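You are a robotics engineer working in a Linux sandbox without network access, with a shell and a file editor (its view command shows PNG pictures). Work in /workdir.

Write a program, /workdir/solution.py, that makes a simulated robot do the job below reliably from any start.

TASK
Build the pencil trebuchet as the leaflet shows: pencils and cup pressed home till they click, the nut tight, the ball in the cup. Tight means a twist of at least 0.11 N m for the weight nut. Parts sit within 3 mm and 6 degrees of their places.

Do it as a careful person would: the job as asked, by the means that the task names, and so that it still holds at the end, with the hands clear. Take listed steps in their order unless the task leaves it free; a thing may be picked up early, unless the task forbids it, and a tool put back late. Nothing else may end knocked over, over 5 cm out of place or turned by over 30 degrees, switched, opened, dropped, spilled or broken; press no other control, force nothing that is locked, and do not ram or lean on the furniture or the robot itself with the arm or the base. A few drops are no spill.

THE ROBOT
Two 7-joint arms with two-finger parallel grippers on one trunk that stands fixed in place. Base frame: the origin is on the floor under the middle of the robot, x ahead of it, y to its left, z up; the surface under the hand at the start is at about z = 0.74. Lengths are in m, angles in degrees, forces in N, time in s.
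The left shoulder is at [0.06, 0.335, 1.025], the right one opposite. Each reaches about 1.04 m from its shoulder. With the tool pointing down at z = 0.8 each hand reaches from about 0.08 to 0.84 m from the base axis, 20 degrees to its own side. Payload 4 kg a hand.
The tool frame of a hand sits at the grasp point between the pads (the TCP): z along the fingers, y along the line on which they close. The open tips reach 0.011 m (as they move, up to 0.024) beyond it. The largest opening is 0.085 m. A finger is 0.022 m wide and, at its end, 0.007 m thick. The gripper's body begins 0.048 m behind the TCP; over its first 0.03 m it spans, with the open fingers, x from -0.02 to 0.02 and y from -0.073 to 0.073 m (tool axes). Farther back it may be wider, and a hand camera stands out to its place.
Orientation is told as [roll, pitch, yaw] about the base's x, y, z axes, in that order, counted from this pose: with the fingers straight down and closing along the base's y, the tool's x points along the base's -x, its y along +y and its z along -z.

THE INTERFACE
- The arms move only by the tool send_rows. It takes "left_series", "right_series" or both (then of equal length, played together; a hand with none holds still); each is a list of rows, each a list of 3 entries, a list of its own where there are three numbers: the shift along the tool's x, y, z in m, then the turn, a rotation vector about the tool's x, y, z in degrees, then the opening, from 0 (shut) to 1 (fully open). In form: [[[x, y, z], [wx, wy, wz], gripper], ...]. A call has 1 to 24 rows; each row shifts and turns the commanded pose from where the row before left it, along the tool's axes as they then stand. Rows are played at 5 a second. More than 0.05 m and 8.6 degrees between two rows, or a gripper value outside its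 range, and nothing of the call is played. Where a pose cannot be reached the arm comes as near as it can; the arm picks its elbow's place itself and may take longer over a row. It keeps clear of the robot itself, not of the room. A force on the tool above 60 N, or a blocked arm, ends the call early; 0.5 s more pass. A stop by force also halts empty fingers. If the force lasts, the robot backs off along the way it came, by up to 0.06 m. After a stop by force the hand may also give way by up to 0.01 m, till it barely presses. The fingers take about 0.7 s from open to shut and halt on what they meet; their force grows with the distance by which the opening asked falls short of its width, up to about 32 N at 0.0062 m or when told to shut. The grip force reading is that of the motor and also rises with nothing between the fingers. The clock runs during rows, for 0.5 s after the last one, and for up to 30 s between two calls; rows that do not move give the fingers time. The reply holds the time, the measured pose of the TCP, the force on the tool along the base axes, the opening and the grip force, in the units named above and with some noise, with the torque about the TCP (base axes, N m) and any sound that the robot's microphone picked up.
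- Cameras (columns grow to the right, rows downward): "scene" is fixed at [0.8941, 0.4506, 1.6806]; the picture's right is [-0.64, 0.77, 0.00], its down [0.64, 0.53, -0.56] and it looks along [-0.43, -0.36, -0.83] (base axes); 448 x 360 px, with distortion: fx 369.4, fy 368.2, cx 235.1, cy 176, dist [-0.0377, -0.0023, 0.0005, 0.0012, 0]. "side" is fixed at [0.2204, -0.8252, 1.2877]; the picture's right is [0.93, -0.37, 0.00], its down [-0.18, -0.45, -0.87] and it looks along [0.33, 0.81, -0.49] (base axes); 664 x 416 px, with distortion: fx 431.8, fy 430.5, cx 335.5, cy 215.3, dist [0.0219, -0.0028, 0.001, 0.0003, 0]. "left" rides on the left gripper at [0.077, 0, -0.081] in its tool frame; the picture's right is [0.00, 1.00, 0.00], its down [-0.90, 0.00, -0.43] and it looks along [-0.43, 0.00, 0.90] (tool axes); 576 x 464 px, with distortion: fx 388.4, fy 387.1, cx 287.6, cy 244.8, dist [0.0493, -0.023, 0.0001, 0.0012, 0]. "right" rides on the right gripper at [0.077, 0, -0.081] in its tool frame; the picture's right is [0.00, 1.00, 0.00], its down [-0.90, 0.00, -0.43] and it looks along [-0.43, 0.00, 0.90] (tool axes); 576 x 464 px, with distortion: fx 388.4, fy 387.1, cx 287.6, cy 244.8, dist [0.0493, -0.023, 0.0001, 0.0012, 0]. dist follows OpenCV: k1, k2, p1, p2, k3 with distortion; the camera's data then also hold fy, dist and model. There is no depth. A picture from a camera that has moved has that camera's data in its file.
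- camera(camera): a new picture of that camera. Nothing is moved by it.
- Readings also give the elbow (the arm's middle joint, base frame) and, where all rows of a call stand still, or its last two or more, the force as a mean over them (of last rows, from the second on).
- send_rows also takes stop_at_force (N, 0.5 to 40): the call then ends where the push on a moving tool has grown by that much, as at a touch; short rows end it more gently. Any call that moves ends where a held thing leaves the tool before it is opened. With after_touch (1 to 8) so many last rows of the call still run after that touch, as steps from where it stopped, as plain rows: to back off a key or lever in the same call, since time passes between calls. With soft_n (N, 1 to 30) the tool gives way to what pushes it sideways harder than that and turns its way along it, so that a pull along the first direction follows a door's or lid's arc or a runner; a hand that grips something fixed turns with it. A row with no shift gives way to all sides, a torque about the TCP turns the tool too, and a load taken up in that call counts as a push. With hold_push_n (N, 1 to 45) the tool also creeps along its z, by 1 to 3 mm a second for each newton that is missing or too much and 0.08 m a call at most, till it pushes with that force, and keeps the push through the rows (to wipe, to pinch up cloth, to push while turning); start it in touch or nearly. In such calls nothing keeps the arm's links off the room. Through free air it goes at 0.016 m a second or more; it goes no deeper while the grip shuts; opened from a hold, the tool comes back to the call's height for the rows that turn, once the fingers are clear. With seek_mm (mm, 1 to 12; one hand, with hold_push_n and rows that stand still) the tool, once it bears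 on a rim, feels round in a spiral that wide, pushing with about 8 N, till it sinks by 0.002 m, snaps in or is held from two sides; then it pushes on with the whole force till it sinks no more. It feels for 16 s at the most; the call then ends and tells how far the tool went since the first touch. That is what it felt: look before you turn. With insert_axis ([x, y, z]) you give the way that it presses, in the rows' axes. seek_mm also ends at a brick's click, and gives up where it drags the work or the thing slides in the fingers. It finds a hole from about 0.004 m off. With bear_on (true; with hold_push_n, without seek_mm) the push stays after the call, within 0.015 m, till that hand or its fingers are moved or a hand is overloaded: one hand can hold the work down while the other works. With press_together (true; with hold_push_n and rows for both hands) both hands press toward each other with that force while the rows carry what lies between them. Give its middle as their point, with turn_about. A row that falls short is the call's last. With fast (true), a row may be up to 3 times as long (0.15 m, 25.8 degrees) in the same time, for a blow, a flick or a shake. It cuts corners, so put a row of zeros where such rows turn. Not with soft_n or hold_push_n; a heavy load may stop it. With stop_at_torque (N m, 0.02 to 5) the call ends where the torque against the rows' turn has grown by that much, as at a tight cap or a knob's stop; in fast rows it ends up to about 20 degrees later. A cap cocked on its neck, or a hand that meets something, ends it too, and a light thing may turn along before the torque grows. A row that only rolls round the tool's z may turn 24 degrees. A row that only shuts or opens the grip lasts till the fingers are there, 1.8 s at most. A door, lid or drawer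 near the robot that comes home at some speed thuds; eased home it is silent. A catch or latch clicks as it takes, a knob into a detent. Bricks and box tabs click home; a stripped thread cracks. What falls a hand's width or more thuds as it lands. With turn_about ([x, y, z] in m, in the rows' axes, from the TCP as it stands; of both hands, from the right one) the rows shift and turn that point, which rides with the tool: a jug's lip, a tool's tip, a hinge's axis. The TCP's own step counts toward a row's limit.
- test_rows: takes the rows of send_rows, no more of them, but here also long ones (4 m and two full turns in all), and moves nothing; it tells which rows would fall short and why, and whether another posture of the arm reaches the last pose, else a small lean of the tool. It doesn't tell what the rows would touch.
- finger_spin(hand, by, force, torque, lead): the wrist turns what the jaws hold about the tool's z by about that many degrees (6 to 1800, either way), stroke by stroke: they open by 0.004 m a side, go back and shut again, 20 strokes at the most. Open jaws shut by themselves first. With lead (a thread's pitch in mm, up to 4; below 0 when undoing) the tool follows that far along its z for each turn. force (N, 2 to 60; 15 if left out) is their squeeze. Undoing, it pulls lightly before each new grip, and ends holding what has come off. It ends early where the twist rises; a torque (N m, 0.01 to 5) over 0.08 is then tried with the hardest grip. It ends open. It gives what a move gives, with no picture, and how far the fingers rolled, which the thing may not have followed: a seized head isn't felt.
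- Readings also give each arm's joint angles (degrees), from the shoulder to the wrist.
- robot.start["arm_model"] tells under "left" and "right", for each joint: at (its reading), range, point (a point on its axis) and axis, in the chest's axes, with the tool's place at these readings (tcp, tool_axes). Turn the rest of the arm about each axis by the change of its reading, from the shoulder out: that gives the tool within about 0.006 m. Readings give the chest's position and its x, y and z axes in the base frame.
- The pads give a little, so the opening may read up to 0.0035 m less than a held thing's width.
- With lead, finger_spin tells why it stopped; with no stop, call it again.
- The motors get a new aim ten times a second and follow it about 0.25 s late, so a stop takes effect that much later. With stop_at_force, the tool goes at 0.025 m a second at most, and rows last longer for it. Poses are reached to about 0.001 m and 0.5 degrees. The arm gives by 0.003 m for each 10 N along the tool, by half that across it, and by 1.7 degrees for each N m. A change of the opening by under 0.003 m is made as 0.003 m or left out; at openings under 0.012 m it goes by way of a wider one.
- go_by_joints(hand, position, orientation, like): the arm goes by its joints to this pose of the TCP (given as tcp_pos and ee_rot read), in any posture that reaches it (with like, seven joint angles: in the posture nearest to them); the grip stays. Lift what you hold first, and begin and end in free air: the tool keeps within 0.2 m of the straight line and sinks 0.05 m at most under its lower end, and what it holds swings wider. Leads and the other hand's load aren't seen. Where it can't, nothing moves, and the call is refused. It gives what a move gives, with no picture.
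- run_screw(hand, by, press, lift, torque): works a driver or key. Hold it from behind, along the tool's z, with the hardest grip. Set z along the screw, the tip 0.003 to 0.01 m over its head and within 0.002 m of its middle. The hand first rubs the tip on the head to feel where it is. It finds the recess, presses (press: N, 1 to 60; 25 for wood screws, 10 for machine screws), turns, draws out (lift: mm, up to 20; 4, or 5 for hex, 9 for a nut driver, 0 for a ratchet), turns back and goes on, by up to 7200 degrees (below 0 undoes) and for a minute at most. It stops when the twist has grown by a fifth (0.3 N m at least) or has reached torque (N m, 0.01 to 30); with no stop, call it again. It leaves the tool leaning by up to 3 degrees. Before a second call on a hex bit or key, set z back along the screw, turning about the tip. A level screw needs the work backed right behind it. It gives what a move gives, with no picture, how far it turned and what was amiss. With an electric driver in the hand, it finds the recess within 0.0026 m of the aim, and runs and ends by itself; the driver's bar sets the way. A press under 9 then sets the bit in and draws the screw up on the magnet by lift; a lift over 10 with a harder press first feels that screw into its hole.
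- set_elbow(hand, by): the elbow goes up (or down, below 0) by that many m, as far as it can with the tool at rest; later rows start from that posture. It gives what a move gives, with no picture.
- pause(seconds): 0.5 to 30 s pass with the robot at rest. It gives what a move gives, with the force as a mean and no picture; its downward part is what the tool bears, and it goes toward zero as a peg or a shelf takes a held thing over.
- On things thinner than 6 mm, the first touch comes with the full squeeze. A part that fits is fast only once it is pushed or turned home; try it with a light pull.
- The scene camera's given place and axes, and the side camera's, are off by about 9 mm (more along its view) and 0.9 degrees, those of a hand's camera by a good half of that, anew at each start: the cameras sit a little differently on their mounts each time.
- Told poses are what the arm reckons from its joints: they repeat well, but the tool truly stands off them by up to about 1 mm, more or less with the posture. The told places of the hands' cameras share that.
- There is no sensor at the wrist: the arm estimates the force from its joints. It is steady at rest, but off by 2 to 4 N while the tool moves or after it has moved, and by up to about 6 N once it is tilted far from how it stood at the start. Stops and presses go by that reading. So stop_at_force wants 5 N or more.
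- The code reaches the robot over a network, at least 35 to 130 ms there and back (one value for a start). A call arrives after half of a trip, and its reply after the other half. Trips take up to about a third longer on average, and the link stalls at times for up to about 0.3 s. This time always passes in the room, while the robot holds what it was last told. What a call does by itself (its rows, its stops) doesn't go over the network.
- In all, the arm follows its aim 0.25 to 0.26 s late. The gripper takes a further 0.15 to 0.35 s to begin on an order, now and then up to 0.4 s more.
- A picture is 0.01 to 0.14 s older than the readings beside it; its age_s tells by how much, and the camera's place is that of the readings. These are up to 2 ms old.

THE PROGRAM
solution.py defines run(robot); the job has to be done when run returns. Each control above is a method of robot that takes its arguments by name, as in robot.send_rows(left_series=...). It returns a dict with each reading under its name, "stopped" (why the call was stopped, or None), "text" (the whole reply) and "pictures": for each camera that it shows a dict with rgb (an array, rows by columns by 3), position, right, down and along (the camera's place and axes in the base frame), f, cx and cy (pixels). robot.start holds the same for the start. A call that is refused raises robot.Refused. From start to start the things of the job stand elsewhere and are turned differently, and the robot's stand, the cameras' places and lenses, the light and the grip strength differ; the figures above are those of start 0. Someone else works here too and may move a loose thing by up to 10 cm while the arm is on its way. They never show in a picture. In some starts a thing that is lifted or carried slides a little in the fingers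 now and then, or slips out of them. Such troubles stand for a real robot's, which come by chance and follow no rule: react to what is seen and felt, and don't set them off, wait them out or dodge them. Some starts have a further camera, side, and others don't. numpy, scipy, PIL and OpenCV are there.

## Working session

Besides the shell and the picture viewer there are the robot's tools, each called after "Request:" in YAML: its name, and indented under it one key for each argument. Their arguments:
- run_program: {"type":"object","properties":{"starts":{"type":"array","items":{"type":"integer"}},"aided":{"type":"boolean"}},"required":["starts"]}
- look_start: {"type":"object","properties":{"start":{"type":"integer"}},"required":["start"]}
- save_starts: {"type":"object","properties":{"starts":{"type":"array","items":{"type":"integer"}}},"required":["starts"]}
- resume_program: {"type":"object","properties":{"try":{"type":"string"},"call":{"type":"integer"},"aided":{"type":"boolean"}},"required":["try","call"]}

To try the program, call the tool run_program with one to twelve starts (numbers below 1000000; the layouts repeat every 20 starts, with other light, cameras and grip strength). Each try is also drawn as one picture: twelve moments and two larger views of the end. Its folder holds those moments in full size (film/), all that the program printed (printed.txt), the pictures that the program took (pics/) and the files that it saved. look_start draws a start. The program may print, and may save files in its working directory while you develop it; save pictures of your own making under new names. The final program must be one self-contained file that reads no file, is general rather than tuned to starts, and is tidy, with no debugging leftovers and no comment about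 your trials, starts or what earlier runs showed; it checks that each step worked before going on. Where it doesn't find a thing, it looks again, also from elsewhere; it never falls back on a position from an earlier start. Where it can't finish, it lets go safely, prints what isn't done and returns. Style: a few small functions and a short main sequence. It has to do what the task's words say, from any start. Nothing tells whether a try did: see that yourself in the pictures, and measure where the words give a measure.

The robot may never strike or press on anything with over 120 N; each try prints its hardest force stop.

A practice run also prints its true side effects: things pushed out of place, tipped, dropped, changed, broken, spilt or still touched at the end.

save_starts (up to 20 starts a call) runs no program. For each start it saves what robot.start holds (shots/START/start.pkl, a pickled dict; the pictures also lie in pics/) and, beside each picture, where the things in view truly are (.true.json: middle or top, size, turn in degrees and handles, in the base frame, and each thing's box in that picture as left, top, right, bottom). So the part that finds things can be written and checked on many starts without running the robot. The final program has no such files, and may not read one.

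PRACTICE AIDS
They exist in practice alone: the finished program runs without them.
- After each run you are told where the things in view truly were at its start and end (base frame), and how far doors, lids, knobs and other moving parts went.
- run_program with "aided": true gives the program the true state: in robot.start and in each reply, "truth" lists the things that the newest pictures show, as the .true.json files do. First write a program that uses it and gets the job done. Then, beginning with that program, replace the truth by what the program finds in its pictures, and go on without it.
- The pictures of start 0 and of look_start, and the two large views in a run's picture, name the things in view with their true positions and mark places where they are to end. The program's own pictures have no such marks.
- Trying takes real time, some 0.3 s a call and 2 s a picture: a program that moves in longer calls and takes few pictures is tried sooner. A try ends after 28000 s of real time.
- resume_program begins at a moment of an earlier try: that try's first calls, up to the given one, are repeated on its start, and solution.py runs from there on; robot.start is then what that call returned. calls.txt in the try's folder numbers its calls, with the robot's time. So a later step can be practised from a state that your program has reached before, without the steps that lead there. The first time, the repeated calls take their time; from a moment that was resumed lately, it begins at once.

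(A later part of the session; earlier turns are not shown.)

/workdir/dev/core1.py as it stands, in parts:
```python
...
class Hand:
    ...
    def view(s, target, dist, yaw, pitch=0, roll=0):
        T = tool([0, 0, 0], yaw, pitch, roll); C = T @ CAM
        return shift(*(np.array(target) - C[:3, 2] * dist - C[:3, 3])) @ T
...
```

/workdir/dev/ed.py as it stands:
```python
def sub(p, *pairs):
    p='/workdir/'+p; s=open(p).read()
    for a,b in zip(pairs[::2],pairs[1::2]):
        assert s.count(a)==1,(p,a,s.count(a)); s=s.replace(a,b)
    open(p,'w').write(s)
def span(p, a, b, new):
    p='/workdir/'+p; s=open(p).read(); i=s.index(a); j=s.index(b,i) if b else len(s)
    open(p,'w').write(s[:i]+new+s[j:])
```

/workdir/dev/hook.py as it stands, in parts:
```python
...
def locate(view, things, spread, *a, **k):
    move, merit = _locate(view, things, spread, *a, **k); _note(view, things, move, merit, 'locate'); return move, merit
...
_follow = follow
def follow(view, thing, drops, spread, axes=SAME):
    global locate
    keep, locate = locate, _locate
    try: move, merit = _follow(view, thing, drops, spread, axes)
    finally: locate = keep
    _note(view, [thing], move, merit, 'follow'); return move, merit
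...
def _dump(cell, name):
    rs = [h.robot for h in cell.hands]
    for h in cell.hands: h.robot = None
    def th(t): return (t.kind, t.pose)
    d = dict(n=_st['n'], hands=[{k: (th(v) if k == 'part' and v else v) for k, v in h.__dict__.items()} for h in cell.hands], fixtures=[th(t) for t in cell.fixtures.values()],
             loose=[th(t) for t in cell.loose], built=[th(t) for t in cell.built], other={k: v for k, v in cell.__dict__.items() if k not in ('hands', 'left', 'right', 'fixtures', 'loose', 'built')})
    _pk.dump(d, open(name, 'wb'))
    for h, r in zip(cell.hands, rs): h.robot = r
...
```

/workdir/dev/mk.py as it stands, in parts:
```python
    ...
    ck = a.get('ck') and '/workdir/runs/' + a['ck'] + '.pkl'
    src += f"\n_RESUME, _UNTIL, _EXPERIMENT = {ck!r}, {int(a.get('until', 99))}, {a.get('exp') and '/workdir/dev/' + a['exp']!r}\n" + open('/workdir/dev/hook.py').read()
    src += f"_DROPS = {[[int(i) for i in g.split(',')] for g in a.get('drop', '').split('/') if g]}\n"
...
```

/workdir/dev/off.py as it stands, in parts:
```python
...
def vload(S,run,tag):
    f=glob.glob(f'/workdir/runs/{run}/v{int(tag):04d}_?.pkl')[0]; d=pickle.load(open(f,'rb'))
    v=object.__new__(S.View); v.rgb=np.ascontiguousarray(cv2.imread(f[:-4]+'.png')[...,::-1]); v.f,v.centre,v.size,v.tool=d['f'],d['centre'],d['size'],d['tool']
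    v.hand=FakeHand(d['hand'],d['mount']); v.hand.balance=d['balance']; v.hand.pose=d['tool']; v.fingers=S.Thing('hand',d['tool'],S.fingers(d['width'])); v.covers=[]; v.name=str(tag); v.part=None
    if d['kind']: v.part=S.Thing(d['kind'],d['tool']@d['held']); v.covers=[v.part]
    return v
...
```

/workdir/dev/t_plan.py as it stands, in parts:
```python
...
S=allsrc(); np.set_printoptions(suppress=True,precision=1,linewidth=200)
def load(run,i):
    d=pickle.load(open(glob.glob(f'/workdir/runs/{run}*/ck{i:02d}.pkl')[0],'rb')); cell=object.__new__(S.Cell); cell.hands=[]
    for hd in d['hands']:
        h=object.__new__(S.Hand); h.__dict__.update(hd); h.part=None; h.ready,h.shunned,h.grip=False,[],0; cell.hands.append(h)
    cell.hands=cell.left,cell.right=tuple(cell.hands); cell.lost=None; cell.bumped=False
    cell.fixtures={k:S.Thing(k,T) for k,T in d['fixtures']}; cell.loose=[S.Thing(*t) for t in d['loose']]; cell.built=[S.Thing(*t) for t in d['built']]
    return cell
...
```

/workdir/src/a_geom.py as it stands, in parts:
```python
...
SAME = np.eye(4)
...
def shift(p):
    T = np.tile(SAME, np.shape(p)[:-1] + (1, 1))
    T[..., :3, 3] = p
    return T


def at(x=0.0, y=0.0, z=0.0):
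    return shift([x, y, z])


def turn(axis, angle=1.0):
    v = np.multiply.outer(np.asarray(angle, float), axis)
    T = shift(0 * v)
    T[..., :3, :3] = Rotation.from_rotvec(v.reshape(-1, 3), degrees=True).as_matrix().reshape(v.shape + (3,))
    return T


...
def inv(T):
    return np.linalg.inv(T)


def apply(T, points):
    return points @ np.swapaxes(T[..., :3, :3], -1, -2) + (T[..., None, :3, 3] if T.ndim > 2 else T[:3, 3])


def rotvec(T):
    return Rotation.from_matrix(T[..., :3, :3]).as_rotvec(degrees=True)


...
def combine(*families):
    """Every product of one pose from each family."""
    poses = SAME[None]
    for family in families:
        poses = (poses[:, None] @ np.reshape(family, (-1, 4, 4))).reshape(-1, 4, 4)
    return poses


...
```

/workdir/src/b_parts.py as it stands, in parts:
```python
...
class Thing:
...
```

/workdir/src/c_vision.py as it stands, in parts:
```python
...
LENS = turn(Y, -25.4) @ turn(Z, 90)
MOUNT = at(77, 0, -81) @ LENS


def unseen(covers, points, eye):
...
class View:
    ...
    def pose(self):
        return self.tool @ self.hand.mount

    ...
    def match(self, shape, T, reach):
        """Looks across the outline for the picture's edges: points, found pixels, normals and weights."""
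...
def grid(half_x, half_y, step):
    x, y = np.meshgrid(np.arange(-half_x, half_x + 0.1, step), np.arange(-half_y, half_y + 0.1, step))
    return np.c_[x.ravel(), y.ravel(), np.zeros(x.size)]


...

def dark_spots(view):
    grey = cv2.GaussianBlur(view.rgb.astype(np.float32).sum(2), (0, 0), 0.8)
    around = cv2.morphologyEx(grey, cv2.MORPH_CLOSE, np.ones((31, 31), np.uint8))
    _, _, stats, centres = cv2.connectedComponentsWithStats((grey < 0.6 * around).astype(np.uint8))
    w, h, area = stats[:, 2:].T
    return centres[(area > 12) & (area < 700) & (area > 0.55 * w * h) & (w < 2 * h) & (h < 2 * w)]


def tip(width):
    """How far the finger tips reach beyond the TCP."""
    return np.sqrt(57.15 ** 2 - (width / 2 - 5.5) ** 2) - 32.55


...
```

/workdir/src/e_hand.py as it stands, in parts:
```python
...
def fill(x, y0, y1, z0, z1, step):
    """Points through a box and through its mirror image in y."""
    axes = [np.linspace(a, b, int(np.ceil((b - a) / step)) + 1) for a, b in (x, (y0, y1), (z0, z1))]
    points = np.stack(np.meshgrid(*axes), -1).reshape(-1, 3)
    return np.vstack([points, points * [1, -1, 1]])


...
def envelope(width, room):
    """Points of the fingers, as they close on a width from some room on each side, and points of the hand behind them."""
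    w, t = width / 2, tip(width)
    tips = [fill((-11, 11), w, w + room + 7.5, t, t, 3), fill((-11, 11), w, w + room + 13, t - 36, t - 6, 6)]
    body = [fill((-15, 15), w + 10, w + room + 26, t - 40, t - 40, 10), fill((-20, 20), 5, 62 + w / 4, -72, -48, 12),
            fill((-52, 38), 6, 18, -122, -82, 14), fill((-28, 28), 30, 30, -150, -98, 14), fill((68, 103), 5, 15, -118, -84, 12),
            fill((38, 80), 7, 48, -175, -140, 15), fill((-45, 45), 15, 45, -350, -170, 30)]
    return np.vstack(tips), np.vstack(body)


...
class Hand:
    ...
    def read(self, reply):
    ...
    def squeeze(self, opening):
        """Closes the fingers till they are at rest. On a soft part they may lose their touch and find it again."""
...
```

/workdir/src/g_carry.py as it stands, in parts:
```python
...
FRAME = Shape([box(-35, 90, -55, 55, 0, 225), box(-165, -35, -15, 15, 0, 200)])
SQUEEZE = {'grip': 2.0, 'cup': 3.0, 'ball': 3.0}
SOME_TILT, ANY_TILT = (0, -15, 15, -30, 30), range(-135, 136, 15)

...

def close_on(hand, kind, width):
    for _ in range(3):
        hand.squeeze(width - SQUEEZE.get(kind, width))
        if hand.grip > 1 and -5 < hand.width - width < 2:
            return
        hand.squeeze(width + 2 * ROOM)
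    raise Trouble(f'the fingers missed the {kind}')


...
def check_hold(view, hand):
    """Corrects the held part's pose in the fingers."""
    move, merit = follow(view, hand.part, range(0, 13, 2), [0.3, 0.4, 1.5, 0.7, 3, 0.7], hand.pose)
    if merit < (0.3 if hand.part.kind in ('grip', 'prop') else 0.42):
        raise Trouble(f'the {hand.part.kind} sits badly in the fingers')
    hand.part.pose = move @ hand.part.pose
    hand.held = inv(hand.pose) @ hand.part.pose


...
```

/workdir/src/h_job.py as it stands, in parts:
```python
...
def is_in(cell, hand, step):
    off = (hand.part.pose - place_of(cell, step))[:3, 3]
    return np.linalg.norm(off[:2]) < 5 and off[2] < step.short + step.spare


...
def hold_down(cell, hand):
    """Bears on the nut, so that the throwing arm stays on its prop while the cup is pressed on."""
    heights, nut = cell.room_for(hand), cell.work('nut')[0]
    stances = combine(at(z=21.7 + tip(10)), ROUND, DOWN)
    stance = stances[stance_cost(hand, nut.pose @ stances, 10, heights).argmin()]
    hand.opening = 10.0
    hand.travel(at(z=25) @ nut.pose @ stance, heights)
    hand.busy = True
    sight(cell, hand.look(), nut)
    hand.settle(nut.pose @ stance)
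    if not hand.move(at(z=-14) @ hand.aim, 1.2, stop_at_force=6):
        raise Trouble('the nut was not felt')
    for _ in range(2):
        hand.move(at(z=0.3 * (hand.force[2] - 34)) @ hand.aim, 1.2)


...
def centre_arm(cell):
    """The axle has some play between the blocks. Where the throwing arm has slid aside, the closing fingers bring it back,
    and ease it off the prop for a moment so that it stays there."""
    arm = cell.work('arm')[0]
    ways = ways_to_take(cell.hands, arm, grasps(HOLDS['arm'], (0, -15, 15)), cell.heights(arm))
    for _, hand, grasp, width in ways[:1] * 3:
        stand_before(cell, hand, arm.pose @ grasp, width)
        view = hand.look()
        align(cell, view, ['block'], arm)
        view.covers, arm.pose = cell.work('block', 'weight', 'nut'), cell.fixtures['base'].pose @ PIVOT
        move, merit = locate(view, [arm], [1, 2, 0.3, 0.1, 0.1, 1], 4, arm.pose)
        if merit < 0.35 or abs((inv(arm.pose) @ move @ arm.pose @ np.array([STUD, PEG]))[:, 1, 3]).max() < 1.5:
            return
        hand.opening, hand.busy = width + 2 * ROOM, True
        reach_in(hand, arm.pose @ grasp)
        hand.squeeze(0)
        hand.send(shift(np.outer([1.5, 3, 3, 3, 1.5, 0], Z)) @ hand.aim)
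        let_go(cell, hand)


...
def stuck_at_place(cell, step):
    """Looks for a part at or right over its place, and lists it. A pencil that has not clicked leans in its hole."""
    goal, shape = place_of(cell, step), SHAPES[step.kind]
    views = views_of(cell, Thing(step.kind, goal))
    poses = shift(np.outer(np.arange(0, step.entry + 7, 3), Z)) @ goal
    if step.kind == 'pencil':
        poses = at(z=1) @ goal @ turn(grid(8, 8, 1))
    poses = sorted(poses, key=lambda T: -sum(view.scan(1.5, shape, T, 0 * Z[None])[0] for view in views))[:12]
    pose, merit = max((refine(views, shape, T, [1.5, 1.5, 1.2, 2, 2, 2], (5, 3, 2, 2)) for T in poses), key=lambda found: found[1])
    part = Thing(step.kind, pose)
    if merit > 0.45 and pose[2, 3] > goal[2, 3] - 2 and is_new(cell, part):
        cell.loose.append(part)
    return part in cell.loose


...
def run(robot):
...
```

View /tmp/m.png

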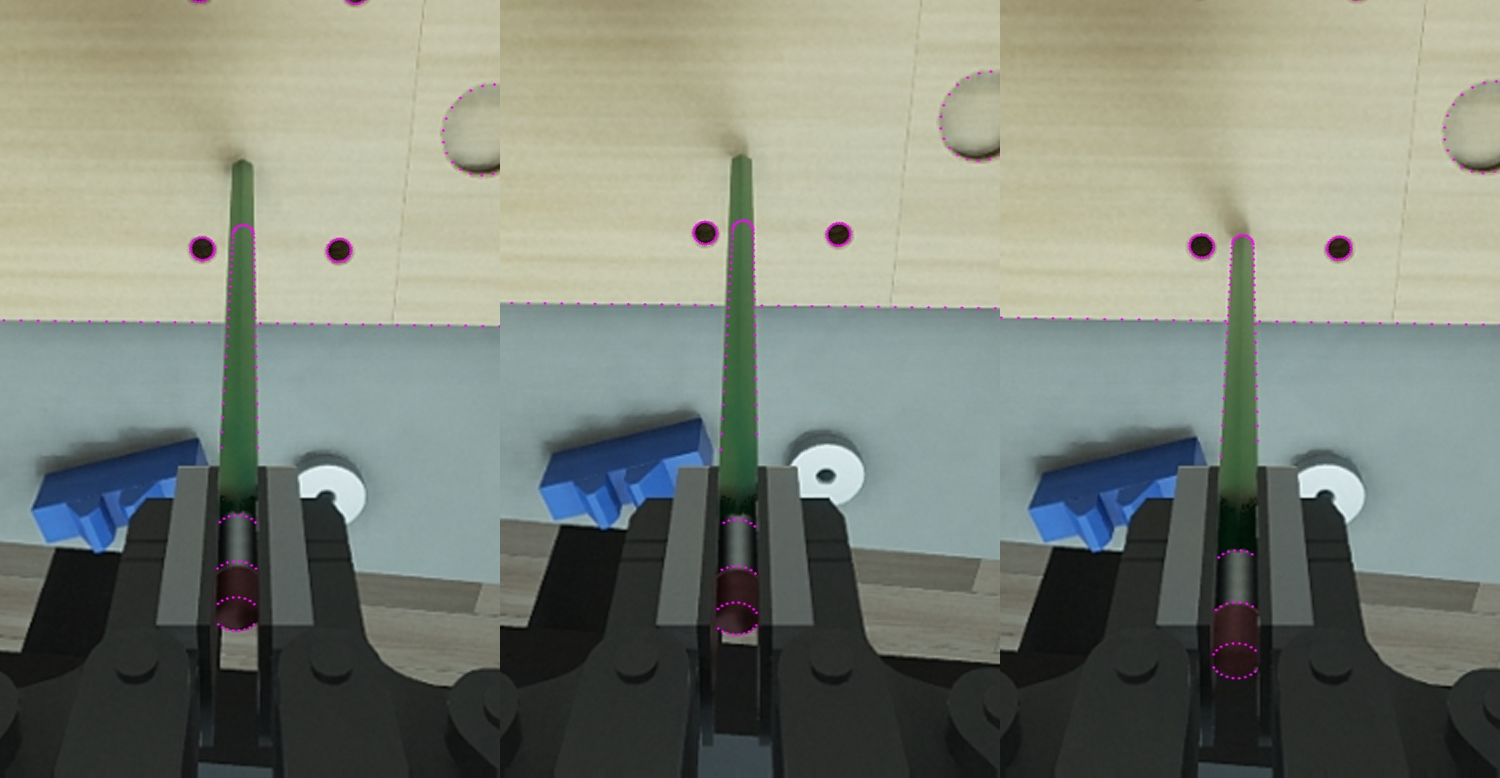

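```bash
cd /workdir/dev; cat > a_tmp2.py <<'E'
from ed import *
span('src/c_vision.py' if 'def follow' in open('/workdir/src/c_vision.py').read() else 'src/d_find.py','def follow(','def dark_spots','''def follow(view, part, tool):
    """Like locate, for a part that may have slid down between the fingers and swung about their pads."""
    pads, found = tool @ at(z=tip(view.hand.width) - 12), []
    for drop, swing in product(range(0, 13, 2), SWINGS.get(part.kind, [0])):
        start = at(z=-drop) @ pads @ turn(Y, swing) @ inv(pads)
        move, merit = locate(view, [Thing(part.kind, start @ part.pose)], [0.3, 0.4, 1.5, 0.7, 3, 0.7], 1, tool)
        off = apply(move @ start, part.middle) - apply(at(z=drop) @ start, part.middle)
        found.append((merit - 0.06 * np.linalg.norm(off[:2]) - 0.04 * (abs(off[2]) > 1.5) - 0.1 * bool(swing), move @ start, merit))
    return max(found, key=lambda f: f[0])[1:]


''')
sub('src/c_vision.py','MOUNT = at(77, 0, -81) @ LENS\n',"MOUNT = at(77, 0, -81) @ LENS\nSWINGS = dict.fromkeys(['pencil', 'prop', 'brace', 'arm', 'block', 'weight', 'nut', 'cup', 'grip'], range(-14, 15, 2))\n")
sub('src/g_carry.py',"follow(view, hand.part, range(0, 13, 2), [0.3, 0.4, 1.5, 0.7, 3, 0.7], hand.pose)","follow(view, hand.part, hand.pose)",
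"SQUEEZE = {'grip': 2.0, 'cup': 3.0, 'ball': 3.0}\n","SQUEEZE = {'grip': [2], 'cup': [3, 6.5], 'ball': [3, 6.5]}\n",
'''def close_on(hand, kind, width):
    for _ in range(3):
        hand.squeeze(width - SQUEEZE.get(kind, width))
''','''def close_on(hand, kind, width):
    """Grips a part. A delicate one is squeezed no more than a firm hold needs."""
    for _ in range(3):
        for by in SQUEEZE.get(kind, [width]):
            hand.squeeze(width - by)
            if hand.grip > 12:
                break
''')
sub('src/h_job.py','hand.move(at(z=-14) @ hand.aim, 1.2, stop_at_force=6)','hand.move(at(z=-22) @ hand.aim, 1.2, stop_at_force=6)',
'''    return np.linalg.norm(off[:2]) < 5 and off[2] < step.short + step.spare''','''    return np.linalg.norm(off[:2]) < 5 and off[2] < step.short + step.spare and abs(hand.part.pose[2, 2]) > 0.98''',
'''A pencil that has not clicked leans in its hole."""''','''A pencil or cup that has not clicked may lean."""''',
'''    poses = shift(np.outer(np.arange(0, step.entry + 7, 3), Z)) @ goal
    if step.kind == 'pencil':
        poses = at(z=1) @ goal @ turn(grid(8, 8, 1))
''','''    lifts = [1] if step.kind == 'pencil' else np.arange(0, step.entry + 7, 3)
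    poses = combine(shift(np.outer(lifts, Z)), goal, turn({'pencil': grid(8, 8, 1), 'cup': grid(40, 40, 8)}.get(step.kind, 0 * Z)))
''',').max() < 1.5:',').max() < 1.1:')
sub('src/e_hand.py',"            fill((38, 80), 7, 48, -175, -140, 15), fill((-45, 45), 15, 45, -350, -170, 30)]",
"            fill((46, 60), 5, 15, -120, -104, 16), fill((38, 80), 7, 48, -175, -140, 15), fill((-45, 45), 15, 45, -350, -170, 30)]")
sub('dev/hook.py','def follow(view, thing, drops, spread, axes=SAME):','def follow(view, thing, tool):','_follow(view, thing, drops, spread, axes)','_follow(view, thing, tool)',"'fixtures', 'loose', 'built')})","'fixtures', 'loose', 'built', 'lost')})")
E
python3 a_tmp2.py; cat > t_follow.py <<'E'
from t_plan import *
import re
from multiprocessing import Pool
def one(run):
    out=[]
    for l in open(run+'/log.txt'):
        m=re.match(r'\[(\d+)\] follow (\d+)_. (\w+) 1 merit (\S+)',l)
        if m:
            v=vload(S,os.path.basename(run),m[2]); v.covers=[]; v.hand.width=pickle.load(open(glob.glob(f'{run}/v{m[2]}_?.pkl')[0],'rb'))['width']
            t=time.time(); move,merit=S.follow(v,v.part,v.tool); r=S.rotvec(S.inv(v.tool)@move@v.tool)
            if abs(r[1])>2.5 or abs(merit-float(m[4]))>.05: out.append(f'{run[-9:]} {m[2]} {m[3]} {m[4]}->{merit:.2f} rot {r[1]:.1f} dz {(S.apply(move,v.part.middle)-v.part.middle)[2]:.1f} {time.time()-t:.0f}s')
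    return out
cv2.setNumThreads(1)
with Pool(2) as p:
    for o in p.imap(one,sum([sorted(glob.glob('../runs/'+a)) for a in sys.argv[1:]],[])):
        if o: print('\n'.join(o),flush=True)
E
OMP_NUM_THREADS=1 timeout 560 python3 t_follow.py 049_start11112 '049_start11[78]' 049_start7708 049_start2203 '048_start1[01][48]'
```

```text
tart11112 0130 pencil 0.47->0.80 rot 9.6 dz -11.5 1s
tart11112 0175 pencil 0.46->0.78 rot 8.9 dz -0.8 1s
tart11112 0220 pencil 0.45->0.80 rot 8.9 dz -0.7 1s
_start108 0378 pencil 0.72->0.82 rot -2.7 dz 0.3 1s
```

```bash
cd /workdir; wc -l src/*.py; grep -n "SWINGS" -r src dev/*.py; cat dev/mk.py; ls
```

```text
  178 src/a_geom.py
   79 src/b_parts.py
  185 src/c_vision.py
  141 src/d_find.py
  238 src/e_hand.py
  201 src/f_cell.py
  213 src/g_carry.py
  318 src/h_job.py
 1553 total
src/c_vision.py:7:SWINGS = dict.fromkeys(['pencil', 'prop', 'brace', 'arm', 'block', 'weight', 'nut', 'cup', 'grip'], range(-14, 15, 2))
src/c_vision.py:161:    for drop, swing in product(range(0, 13, 2), SWINGS.get(part.kind, [0])):
dev/a_tmp2.py:5:    for drop, swing in product(range(0, 13, 2), SWINGS.get(part.kind, [0])):
dev/a_tmp2.py:14:sub('src/c_vision.py','MOUNT = at(77, 0, -81) @ LENS\n',"MOUNT = at(77, 0, -81) @ LENS\nSWINGS = dict.fromkeys(['pencil', 'prop', 'brace', 'arm', 'block', 'weight', 'nut', 'cup', 'grip'], range(-14, 15, 2))\n")
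"""mk.py [final] [ck=path] [until=n] [exp=file]"""
import sys, glob, pickle
a = dict(x.split('=') if '=' in x else (x, 1) for x in sys.argv[1:])
src = ''.join(open(f).read() for f in sorted(glob.glob('/workdir/src/*.py')))
if 'final' not in a:
    ck = a.get('ck') and '/workdir/runs/' + a['ck'] + '.pkl'
    src += f"\n_RESUME, _UNTIL, _EXPERIMENT = {ck!r}, {int(a.get('until', 99))}, {a.get('exp') and '/workdir/dev/' + a['exp']!r}\n" + open('/workdir/dev/hook.py').read()
    src += f"_DROPS = {[[int(i) for i in g.split(',')] for g in a.get('drop', '').split('/') if g]}\n"
    if ck: print('call', pickle.load(open(ck, 'rb'))['n'])
open('/workdir/solution.py', 'w').write(src); compile(src, 'solution.py', 'exec'); print(len(src.splitlines()), 'lines')
dev
pics
runs
shots
solution.py
src
start0
```

```bash
cd /workdir; cat src/a_geom.py src/b_parts.py
```

```text
"""Builds the pencil trebuchet with two arms and their hand cameras.

Every part is a small solid model. Its pose comes from fitting the model's edges to pictures, and the
same models make the height map on which grasps and paths are planned. Lengths are in mm, angles in degrees.
"""
from collections import namedtuple
from contextlib import suppress
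from functools import lru_cache, partial
from itertools import product

import cv2
import numpy as np
from scipy.optimize import least_squares
from scipy.spatial.transform import Rotation

X, Y, Z = np.eye(3)
SAME = np.eye(4)
TABLE = 740.0


class Trouble(Exception):
    """A step did not go as planned."""
    tries = 1


class Bump(Trouble):
    """An arm ran into something, which may have moved the work."""
    tries = 3


class Missing(Trouble):
    """A search of the whole table was in vain."""
    tries = 4


# ---------------------------------------------------------------- poses

def unit(v):
    return v / (np.linalg.norm(v, axis=-1, keepdims=True) + 1e-12)


def shift(p):
    T = np.tile(SAME, np.shape(p)[:-1] + (1, 1))
    T[..., :3, 3] = p
    return T


def at(x=0.0, y=0.0, z=0.0):
    return shift([x, y, z])


def turn(axis, angle=1.0):
    v = np.multiply.outer(np.asarray(angle, float), axis)
    T = shift(0 * v)
    T[..., :3, :3] = Rotation.from_rotvec(v.reshape(-1, 3), degrees=True).as_matrix().reshape(v.shape + (3,))
    return T


def nudge(v):
    T = shift(v[:3])
    T[:3, :3] = cv2.Rodrigues(np.radians(v[3:6]))[0]
    return T


def inv(T):
    return np.linalg.inv(T)


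def apply(T, points):
    return points @ np.swapaxes(T[..., :3, :3], -1, -2) + (T[..., None, :3, 3] if T.ndim > 2 else T[:3, 3])


def rotvec(T):
    return Rotation.from_matrix(T[..., :3, :3]).as_rotvec(degrees=True)


def angle(a, b):
    return np.degrees(np.arccos(np.clip(np.sum(a * b, -1), -1, 1)))


def apart(A, B):
    return np.linalg.norm(A[..., :3, 3] - B[..., :3, 3], axis=-1)


def combine(*families):
    """Every product of one pose from each family."""
    poses = SAME[None]
    for family in families:
        poses = (poses[:, None] @ np.reshape(family, (-1, 4, 4))).reshape(-1, 4, 4)
    return poses


# ---------------------------------------------------------------- solid models

class Solid:
    """A convex body: an anticlockwise outline, scaled at a row of heights."""

    def __init__(self, outline, profile, T=SAME):
        outline = np.array(outline, float)
        V = np.array([apply(T, np.c_[outline * k, np.full(len(outline), z)]) for k, z in profile])
        W = np.roll(V, -1, 1)
        side = unit(np.cross(W[:-1] - V[:-1], V[1:] - V[:-1]))
        cap = np.broadcast_to(T[:3, 2], side[:1].shape)
        N = np.concatenate([-cap, side, cap])
        planes = np.dstack([N, -np.sum(N * np.concatenate([V[:1], V]), 2)])
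        self.planes = np.vstack([planes[0, :1], *planes[1:-1], planes[-1, :1]])
        self.corners = V.reshape(-1, 3)
        a, b = np.vstack([*V, *V[:-1]]), np.vstack([*W, *V[1:]])
        n1, n2 = np.vstack([*N[:-1], *np.roll(side, 1, 1)]), np.vstack([*N[1:], *side])
        count = np.ceil(np.linalg.norm(b - a, axis=1) ** 0.75 / 1.6).astype(int)
        i = np.repeat(np.arange(len(a)), count)
        t = np.concatenate([(np.arange(c) + 0.5) / c for c in count])[:, None]
        self.edges = np.stack([a[i] + t * (b - a)[i], unit(b - a)[i], n1[i], n2[i]], 1)

    def depth(self, points):
        return points @ self.planes[:, :3].T + self.planes[:, 3]


def circle(n=24):
    a = np.arange(n) * 2 * np.pi / n
    return np.c_[np.cos(a), np.sin(a)]


def lathe(*profile, T=SAME):
    return Solid(circle() * 1.006, profile, T)


def rod(r, z0, z1, T=SAME):
    return lathe((r, z0), (r, z1), T=T)


def prism(outline, z0, z1, T=SAME):
    return Solid(outline, [(1, z0), (1, z1)], T)


def box(x0, x1, y0, y1, z0, z1, T=SAME):
    return prism([(x0, y0), (x1, y0), (x1, y1), (x0, y1)], z0, z1, T)


def rim(r, T):
    """The edge of a hole in a face that looks along z."""
    c = np.c_[circle(), np.zeros(24)]
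    up = np.tile(T[:3, 2], (24, 1))
    return np.stack([apply(T, c * r), np.cross(up, c @ T[:3, :3].T), up, 0 * up], 1)


class Shape:
    """Solids and hole rims. Each edge sample holds its place, its direction and the normals of its two faces."""

    def __init__(self, solids, rims=()):
        self.solids = solids
        bare = []
        for solid in solids:
            edges = solid.edges
            for other in solids:
                if other is not solid:
                    edges = edges[other.depth(edges[:, 0]).max(1) > 0.01]
            bare.append(edges)
        self.edges = np.concatenate(bare + list(rims))
        self.points = self.edges[:, 0]
        self.middle = (self.points.min(0) + self.points.max(0)) / 2
        self.radius = np.linalg.norm(self.points - self.middle, axis=1).max()

    def hides(self, points, eye, grow=-0.15):
        hidden = np.zeros(len(points), bool)
        for solid in self.solids:
            a, b = solid.depth(points) - grow, solid.depth(eye) - grow
            t = a / (a - b + 1e-12)
            hidden |= ~((a > 0) & (b > 0)).any(1) & (np.where(a > 0, t, 0).max(1) < np.where(b > 0, t, 1).min(1))
        return hidden

    def contour(self, eye):
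        """The edge samples that show from the eye."""
        P, _, n1, n2 = self.edges.transpose(1, 0, 2)
        f1, f2 = np.sum(n1 * (eye - P), 1) > 0, np.sum(n2 * (eye - P), 1) > 0
        edges = self.edges[(f1 != f2) | (f1 & (np.sum(n1 * n2, 1) < 0.88))]
        sunk = ~edges[:, 3].any(1)
        return edges[~self.hides(edges[:, 0] + 3 * unit(eye - edges[:, 0]) * sunk[:, None], eye)]


# ---------------------------------------------------------------- the things of the job

HOLES = np.array([[24.0 * i, 42 * j, 0] for i in (-1, 1) for j in (-1, 1)])
SOCKET, STUD, PEG = at(70), at(70), at(-149)
ACROSS = turn(X, 90)
RACK = [at(115, y) for y in (-78, -26, 26, 78)]
PEAK = [(4, 25.4), (19.6, 25.4), (11, 38.5), (7.5, 38.5), (4, 31.6)]

FLIP, HALF, SIDES, ROUND = turn(X, [0, 180]), turn(Z, [0, 180]), turn(Y, [90, -90]), turn(Z, np.arange(0, 360, 15))

SHAPES = {
    'base': Shape([box(-125, 125, -70, 70, -20.3, 0)], [rim(4.2, shift(h - Z)) for h in HOLES] + [rim(14.6, SOCKET)]),
    'left tray': Shape([box(-150, 150, -110, 110, -9, 0), box(100, 130, -100, 100, 0, 26)]
                       + [rod(3.4, 0, 11.4, at(-65) @ slot) for slot in RACK]
                       + [box(-84.5, 6, y - 4, y + 4, 0, 8.4) for y in (5, 55)]),
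    'right tray': Shape([box(-150, 150, -110, 110, -9, 0), box(55, 65, 43, 75, 0, 11), box(-65, -55, 43, 75, 0, 15),
                         rod(10.5, 0, 4, at(-95, -5)), rod(17.3, 0, 4.3, at(110, -70))]),
    'leaflet': Shape([box(0, 297, -210, 210, -2, 0, at(z=5) @ turn(Y, -60))]),
    'pencil': Shape([rod(3.55, 0, 156.3), rod(3.7, 156.3, 167.2), rod(3.3, 167.2, 174.2)]),
    'grip': Shape([rod(7.9, -17, 17)], [rim(4.5, side @ at(z=17)) for side in FLIP]),
    'brace': Shape([box(-55, 55, -10, 10, -5.5, 5.5)], [rim(4.4, side @ at(x, 0, 4.4)) for side in FLIP for x in (-42, 42)]),
    'block': Shape([box(-35, 35, -9, 9, 0, 25.4)] + [prism(PEAK, -9, 9, side @ ACROSS) for side in HALF],
                   [rim(5.7, at(x) @ FLIP[1]) for x in (-24, 24)]),
    'prop': Shape([lathe((13.8, 0), (13.8, 10), (7.6, 14.2)), rod(5.6, 14.2, 157), lathe((6.1, 157), (8.8, 163), (8.8, 171))]),
    'arm': Shape([box(-20, 89.8, -8.8, 8.8, -5.8, 5.8), box(-157.4, -20, -5.8, 5.8, -2.6, 2.6), rod(3.3, -55, 55, ACROSS),
                  rod(6.9, 26.9, 31.1, ACROSS), rod(6.9, -31.1, -26.9, ACROSS),
                  rod(17, 5.8, 9.3, STUD), lathe((3, 9.3), (3, 52.7), (2, 53.9), T=STUD), rod(2.8, 2.6, 7.7, PEG)]),
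    'weight': Shape([rod(16.7, -4.5, 4.5)], [rim(3.6, side @ at(z=3.4)) for side in FLIP]),
    'nut': Shape([rod(6.8, 0, 5), rod(12.9, 5, 13.7)], [rim(3.4, at(z=13.2)), rim(3.4, FLIP[1])]),
    'cup': Shape([rod(7, 0, 6.8), rod(14.9, 6.8, 20.1)], [rim(13.4, at(z=20.1))]),
    'ball': Shape([lathe(*[(11 * np.cos(a), 11 * np.sin(a)) for a in np.radians(np.arange(-80, 81, 20))])]),
}

# Ranges of hue and of saturation (%), once the picture is balanced on the base's wood.
COLOURS = {'pencil': (70, 165, 25, 100), 'grip': (18, 35, 58, 100), 'brace': (38, 56, 14, 36), 'block': (200, 235, 35, 100),
           'prop': (-10, 20, 35, 100), 'arm': (33, 43, 26, 45), 'weight': (-60, 300, 0, 18), 'nut': (43, 64, 32, 100),
           'cup': (43, 62, 40, 100), 'ball': (34, 45, 39, 60)}


def lying(axis, tilts, step, span=360):
    return combine(turn(Z, np.arange(0, span, step)), turn(axis, tilts))


# The ways in which a loose part may rest.
LEANING = lying(X, [25, 48, 64, 78, 102, 116, 132, 155], 8)
RESTS = {'pencil': np.r_[lying(X, [90], 4), LEANING], 'prop': np.r_[FLIP, lying(X, [88], 4), LEANING], 'arm': lying(X, [0, -20, 20], 4),
         'brace': lying(X, [0, -30, 30, 90], 6, 180), 'ball': SAME[None],
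         'block': np.r_[lying(X, range(-180, 180, 30), 10, 180), lying(Y, [90], 15)],
         **dict.fromkeys(['grip', 'weight'], np.r_[[SAME], lying(X, range(18, 91, 18), 20)]),
         **dict.fromkeys(['nut', 'cup'], np.r_[FLIP, lying(X, range(20, 161, 20), 30)])}

COUNTS = {'pencil': 4, 'prop': 1, 'arm': 1, 'brace': 2, 'grip': 4, 'block': 2, 'nut': 1, 'cup': 1, 'weight': 3, 'ball': 1}

# The turns that leave a part the same.
SYMMETRY = {'pencil': ROUND, 'grip': combine(ROUND, FLIP), 'brace': combine(HALF, FLIP), 'block': HALF, 'prop': ROUND,
            'arm': SAME[None], 'weight': combine(ROUND, FLIP), 'nut': ROUND, 'cup': ROUND, 'ball': ROUND}

# Where the pads may meet a part (they close along y), its width there, and how far the tips may reach past that point.
HOLDS = {'pencil': [(at(z=155), 7.2, [13, 5, 2.5, 0.5])],
         'grip': [(at(z=8), 15.8, [5, 1.5]), (SAME, 15.8, [10, 6])], 'brace': [(SAME, 20, [6, 3])],
         'block': [(at(z=14), 18, [9, 4, 0]), (at(z=13) @ turn(Z, 90), 70, [9, 5, 2])], 'prop': [(at(z=167), 17.6, [16, 7, 4])],
         'arm': [(at(x) @ side, 17.6, [6, 3]) for x in (22, 36) for side in HALF], 'weight': [(SAME, 33.4, [3.3, 1.5, 0, -1.5])],
         'nut': [(at(z=9.5), 26, [5, 2.5, 0.5])], 'cup': [(at(z=13.5), 29.8, [6, 2])], 'ball': [(SAME, 22, [4])]}

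# Holds that only serve to move a part that has fallen over.
SIDE_HOLDS = {'pencil': [(at(0, y, z) @ side, 7.2, [2.5, 0.5]) for y in (0, -3.5, 3.5) for z in (87, 50, 125, 10) for side in SIDES],
              'prop': [(at(z=z) @ side, 11.2, [6, 3]) for z in (70, 35, 110) for side in SIDES],
              'brace': [(at(x), 20, [4.5, 2]) for x in (-28, 44)], 'grip': [(ACROSS, 34, [5, 1, -2.5])]}


class Thing:
    def __init__(self, kind, pose, shape=None, sure=True):
        self.kind, self.pose, self.origin, self.shape, self.sure = kind, pose, pose, shape or SHAPES[kind], sure

    @property
    def middle(self):
        return apply(self.pose, self.shape.middle)
```

```bash
cd /workdir; cat src/c_vision.py
```

```text
# ---------------------------------------------------------------- seeing

LENS = turn(Y, -25.4) @ turn(Z, 90)
MOUNT = at(77, 0, -81) @ LENS
SWINGS = dict.fromkeys(['pencil', 'prop', 'brace', 'arm', 'block', 'weight', 'nut', 'cup', 'grip'], range(-14, 15, 2))


def unseen(covers, points, eye):
    """Which of the points are hidden from the eye by these things."""
    return np.any([thing.shape.hides(apply(inv(thing.pose), points), apply(inv(thing.pose), eye), 0.6) for thing in covers], 0)


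class View:
    """One picture of a hand camera, with its lens distortion taken out."""

    def __init__(self, picture, hand):
        self.f, self.centre = np.array([picture['f'], picture['fy']]), np.array([picture['cx'], picture['cy']])
        K = np.array([[self.f[0], 0, self.centre[0]], [0, self.f[1], self.centre[1]], [0, 0, 1]])
        self.size = np.array(picture['rgb'].shape[1::-1])
        maps = cv2.initUndistortRectifyMap(K, np.array(picture['dist'], float), None, K, tuple(self.size), cv2.CV_32F)
        self.rgb = cv2.remap(np.array(picture['rgb'], np.uint8), *maps, cv2.INTER_CUBIC, borderMode=cv2.BORDER_REPLICATE)
        self.hand, self.tool = hand, hand.pose
        self.fingers, self.covers = Thing('hand', hand.pose, fingers(hand.width)), []

    @property
    def pose(self):
        return self.tool @ self.hand.mount

    def pixels(self, seen):
        return seen[..., :2] / np.maximum(seen[..., 2:], 1.0) * self.f + self.centre

    def project(self, points):
        return self.pixels(apply(inv(self.pose), points))

    def on_level(self, uv, z):
        T = self.pose
        rays = np.c_[(uv - self.centre) / self.f, np.ones(len(uv))] @ T[:3, :3].T
        return T[:3, 3] + rays * ((z - T[2, 3]) / rays[:, 2])[:, None]

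    def shows(self, points):
        """Which of these points lie in the picture, with no finger or other cover before them."""
        uv = self.project(points)
        shown = ((uv > 9) & (uv < self.size - 10)).all(1)
        shown[shown] = ~unseen([self.fingers] + self.covers, points[shown], self.pose[:3, 3])
        return shown

    def outline(self, shape, T):
        """The edge points that a shape would show, their pixels and their normals in the picture."""
        edges = shape.contour((inv(T) @ self.pose)[:3, 3])
        edges = edges[self.shows(apply(T, edges[:, 0]))]
        uv = self.project(apply(T, edges[:, 0]))
        along = unit(self.project(apply(T, edges[:, 0] + 0.1 * edges[:, 1])) - uv)
        return edges[:, 0], uv, along[:, ::-1] * [1, -1]

    def match(self, shape, T, reach):
        """Looks across the outline for the picture's edges: points, found pixels, normals and weights."""
        points, uv, normals = self.outline(shape, T)
        if not len(points):
            return points, uv, normals, np.zeros(0)
        steps = np.arange(-reach - 2, reach + 2.1, 0.5)
        along = normals[:, None, ::-1] * [1, -1]
        line, image = uv[:, None] + steps[:, None] * normals[:, None], self.rgb.astype(np.float32)
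        colour = sum(cv2.remap(image, (line + k * along).astype(np.float32), None, cv2.INTER_CUBIC) for k in (-1, 0, 1))
        colour = cv2.GaussianBlur(colour / 3, (7, 1), 1.3)
        slope = np.linalg.norm(colour[:, 2:] - colour[:, :-2], axis=2)
        before, here, after, steps = slope[:, :-2], slope[:, 1:-1], slope[:, 2:], steps[2:-2]
        peak = (here >= before) & (here > after)
        best = np.arange(len(uv)), np.argmax(peak * np.sqrt(here) * np.exp(-0.5 * (steps / reach) ** 2), 1)
        a, b, c = before[best], here[best], after[best]
        offset = steps[best[1]] + 0.25 * np.clip((a - c) / (a - 2 * b + c - 1e-6), -1, 1)
        return points, uv + offset[:, None] * normals, normals, np.clip((b - 2) / 8, 0, 1) * peak[best]

    def coloured(self, kind):
        hue, saturation, value = cv2.split(cv2.cvtColor((self.rgb * self.hand.balance).astype(np.float32), cv2.COLOR_RGB2HSV))
        h0, h1, s0, s1 = COLOURS[kind]
        return ((hue - h0) % 360 <= h1 - h0) & (saturation >= s0 / 100) & (saturation <= s1 / 100) & (value > 30)

    def colour_share(self, kind, T, which=slice(2)):
        """Which share of the inside of some of a part's solids has its colour in the picture."""
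        points = apply(T, np.vstack([s.corners * k + s.corners.mean(0) * (1 - k) for s in SHAPES[kind].solids[which] for k in (0.4, 0.75)]))
        u, v = self.project(points[self.shows(points)]).round().astype(int).T
        return self.coloured(kind)[v, u].sum() / (len(u) + 1)

    @lru_cache(6)
    def grain(self, blur):
        """The picture's edges as complex numbers of twice their direction, so that their sign drops out."""
        image = cv2.GaussianBlur(self.rgb.astype(np.float32), (0, 0), 0.6 + 0.3 * blur)
        g = cv2.Sobel(image, -1, 1, 0, scale=1 / 8) + 1j * cv2.Sobel(image, -1, 0, 1, scale=1 / 8)
        g = (g * g).sum(2)
        g = np.pad(g / (np.abs(g) + 25), 1)
        return cv2.GaussianBlur(g.real, (0, 0), 0.7 * blur) + 1j * cv2.GaussianBlur(g.imag, (0, 0), 0.7 * blur)

    def scan(self, blur, shape, T, offsets, count=60):
        """How well the outline meets the picture's edges when the shape is shifted by each offset."""
        edges = shape.contour((inv(T) @ self.pose)[:3, 3])
        edges = edges[np.linspace(0, len(edges) - 1, count).astype(int)]
        M = inv(self.pose)
        seen = apply(M @ T, edges[:, 0])
        along = unit(self.pixels(apply(M @ T, edges[:, 0] + edges[:, 1])) - self.pixels(seen)) @ [1, -1j]
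        uv = self.pixels(seen.astype(np.float32) + (offsets @ M[:3, :3].T).astype(np.float32)[:, None])
        u, v = np.clip(uv + 1.5, 0, self.size + 1).astype(int).transpose(2, 0, 1)
        return -(self.grain(blur)[v, u] @ along ** 2).real / count


def grid(half_x, half_y, step):
    x, y = np.meshgrid(np.arange(-half_x, half_x + 0.1, step), np.arange(-half_y, half_y + 0.1, step))
    return np.c_[x.ravel(), y.ravel(), np.zeros(x.size)]


def fit(model, spread, reaches=(6, 4, 3, 2, 2)):
    """Finds the values x, within about their spread, for which model(x), a list of (view, shape, pose),
    lies on the pictures' edges. Also tells which share of the outlines then meets an edge."""
    spread = np.array(spread, float)
    x, eye = np.zeros(len(spread)), np.eye(len(spread))
    for reach in reaches:
        matches = [view.match(shape, T, reach) for view, shape, T in model(x * spread)]
        weights = np.concatenate([m[3] for m in matches])

        def misfit(values):
            return np.concatenate([np.sum((view.project(apply(T, points)) - uv) * normals, 1)
                                   for (view, _, T), (points, uv, normals, _) in zip(model(values * spread), matches)])

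        r = misfit(x)
        J = np.stack([(misfit(x + 1e-4 * e) - r) / 1e-4 for e in eye], 1)
        step = 0 * x
        for _ in range(6):
            w = 0.25 * weights / (1 + ((r + J @ step) / (0.3 * reach)) ** 2)
            step = -np.linalg.solve(J.T * w @ J + eye, J.T * w @ r + x)
        x += step
    return x * spread, np.sum(weights * np.exp(-(r + J @ step) ** 2)) / (len(r) + 5)


def refine(views, shape, T, spread, reaches=(6, 4, 3, 2, 2)):
    """A better pose for a shape, with its spread given along and about the base axes, and the fit's merit."""
    def moved(x):
        return shift(T[:3, 3]) @ nudge(x) @ shift(-T[:3, 3]) @ T

    x, merit = fit(lambda x: [(view, shape, moved(x)) for view in views], spread, reaches)
    return moved(x), merit


def locate(view, things, spread, search=6, axes=SAME):
    """The small move that puts these things onto the picture, and its merit. The spread holds along the given axes."""
    pivot = shift(np.mean([thing.middle for thing in things], 0) - axes[:3, 3]) @ axes
    offsets = grid(search, search, max(0.5, search / 16)) @ axes[:3, :3].T
    scores = sum(view.scan(1, thing.shape, thing.pose, offsets) for thing in things) / len(things)
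    start = shift(offsets[np.argmax(scores - 0.05 * (np.linalg.norm(offsets, axis=1) / search) ** 2)]) @ pivot

    def move(x):
        return start @ nudge(x) @ inv(pivot)

    x, merit = fit(lambda x: [(view, thing.shape, move(x) @ thing.pose) for thing in things], spread, (4, 3, 2, 2))
    return move(x), merit


def follow(view, part, tool):
    """Like locate, for a part that may have slid down between the fingers and swung about their pads."""
    pads, found = tool @ at(z=tip(view.hand.width) - 12), []
    for drop, swing in product(range(0, 13, 2), SWINGS.get(part.kind, [0])):
        start = at(z=-drop) @ pads @ turn(Y, swing) @ inv(pads)
        move, merit = locate(view, [Thing(part.kind, start @ part.pose)], [0.3, 0.4, 1.5, 0.7, 3, 0.7], 1, tool)
        off = apply(move @ start, part.middle) - apply(at(z=drop) @ start, part.middle)
        found.append((merit - 0.06 * np.linalg.norm(off[:2]) - 0.04 * (abs(off[2]) > 1.5) - 0.1 * bool(swing), move @ start, merit))
    return max(found, key=lambda f: f[0])[1:]


def dark_spots(view):
    grey = cv2.GaussianBlur(view.rgb.astype(np.float32).sum(2), (0, 0), 0.8)
    around = cv2.morphologyEx(grey, cv2.MORPH_CLOSE, np.ones((31, 31), np.uint8))
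    _, _, stats, centres = cv2.connectedComponentsWithStats((grey < 0.6 * around).astype(np.uint8))
    w, h, area = stats[:, 2:].T
    return centres[(area > 12) & (area < 700) & (area > 0.55 * w * h) & (w < 2 * h) & (h < 2 * w)]


def tip(width):
    """How far the finger tips reach beyond the TCP."""
    return np.sqrt(57.15 ** 2 - (width / 2 - 5.5) ** 2) - 32.55


def fingers(width):
    w, t = width / 2, tip(width)
    parts = [(-11, 11, w, w + 7.5, t - 38, t), (-11, 11, w + 7, w + 14, t - 60, t - 5), (-17, 17, w + 2, 75, -70, t - 38)]
    return Shape([box(*part, side) for part in parts for side in turn(Z, [0, 180])])
```

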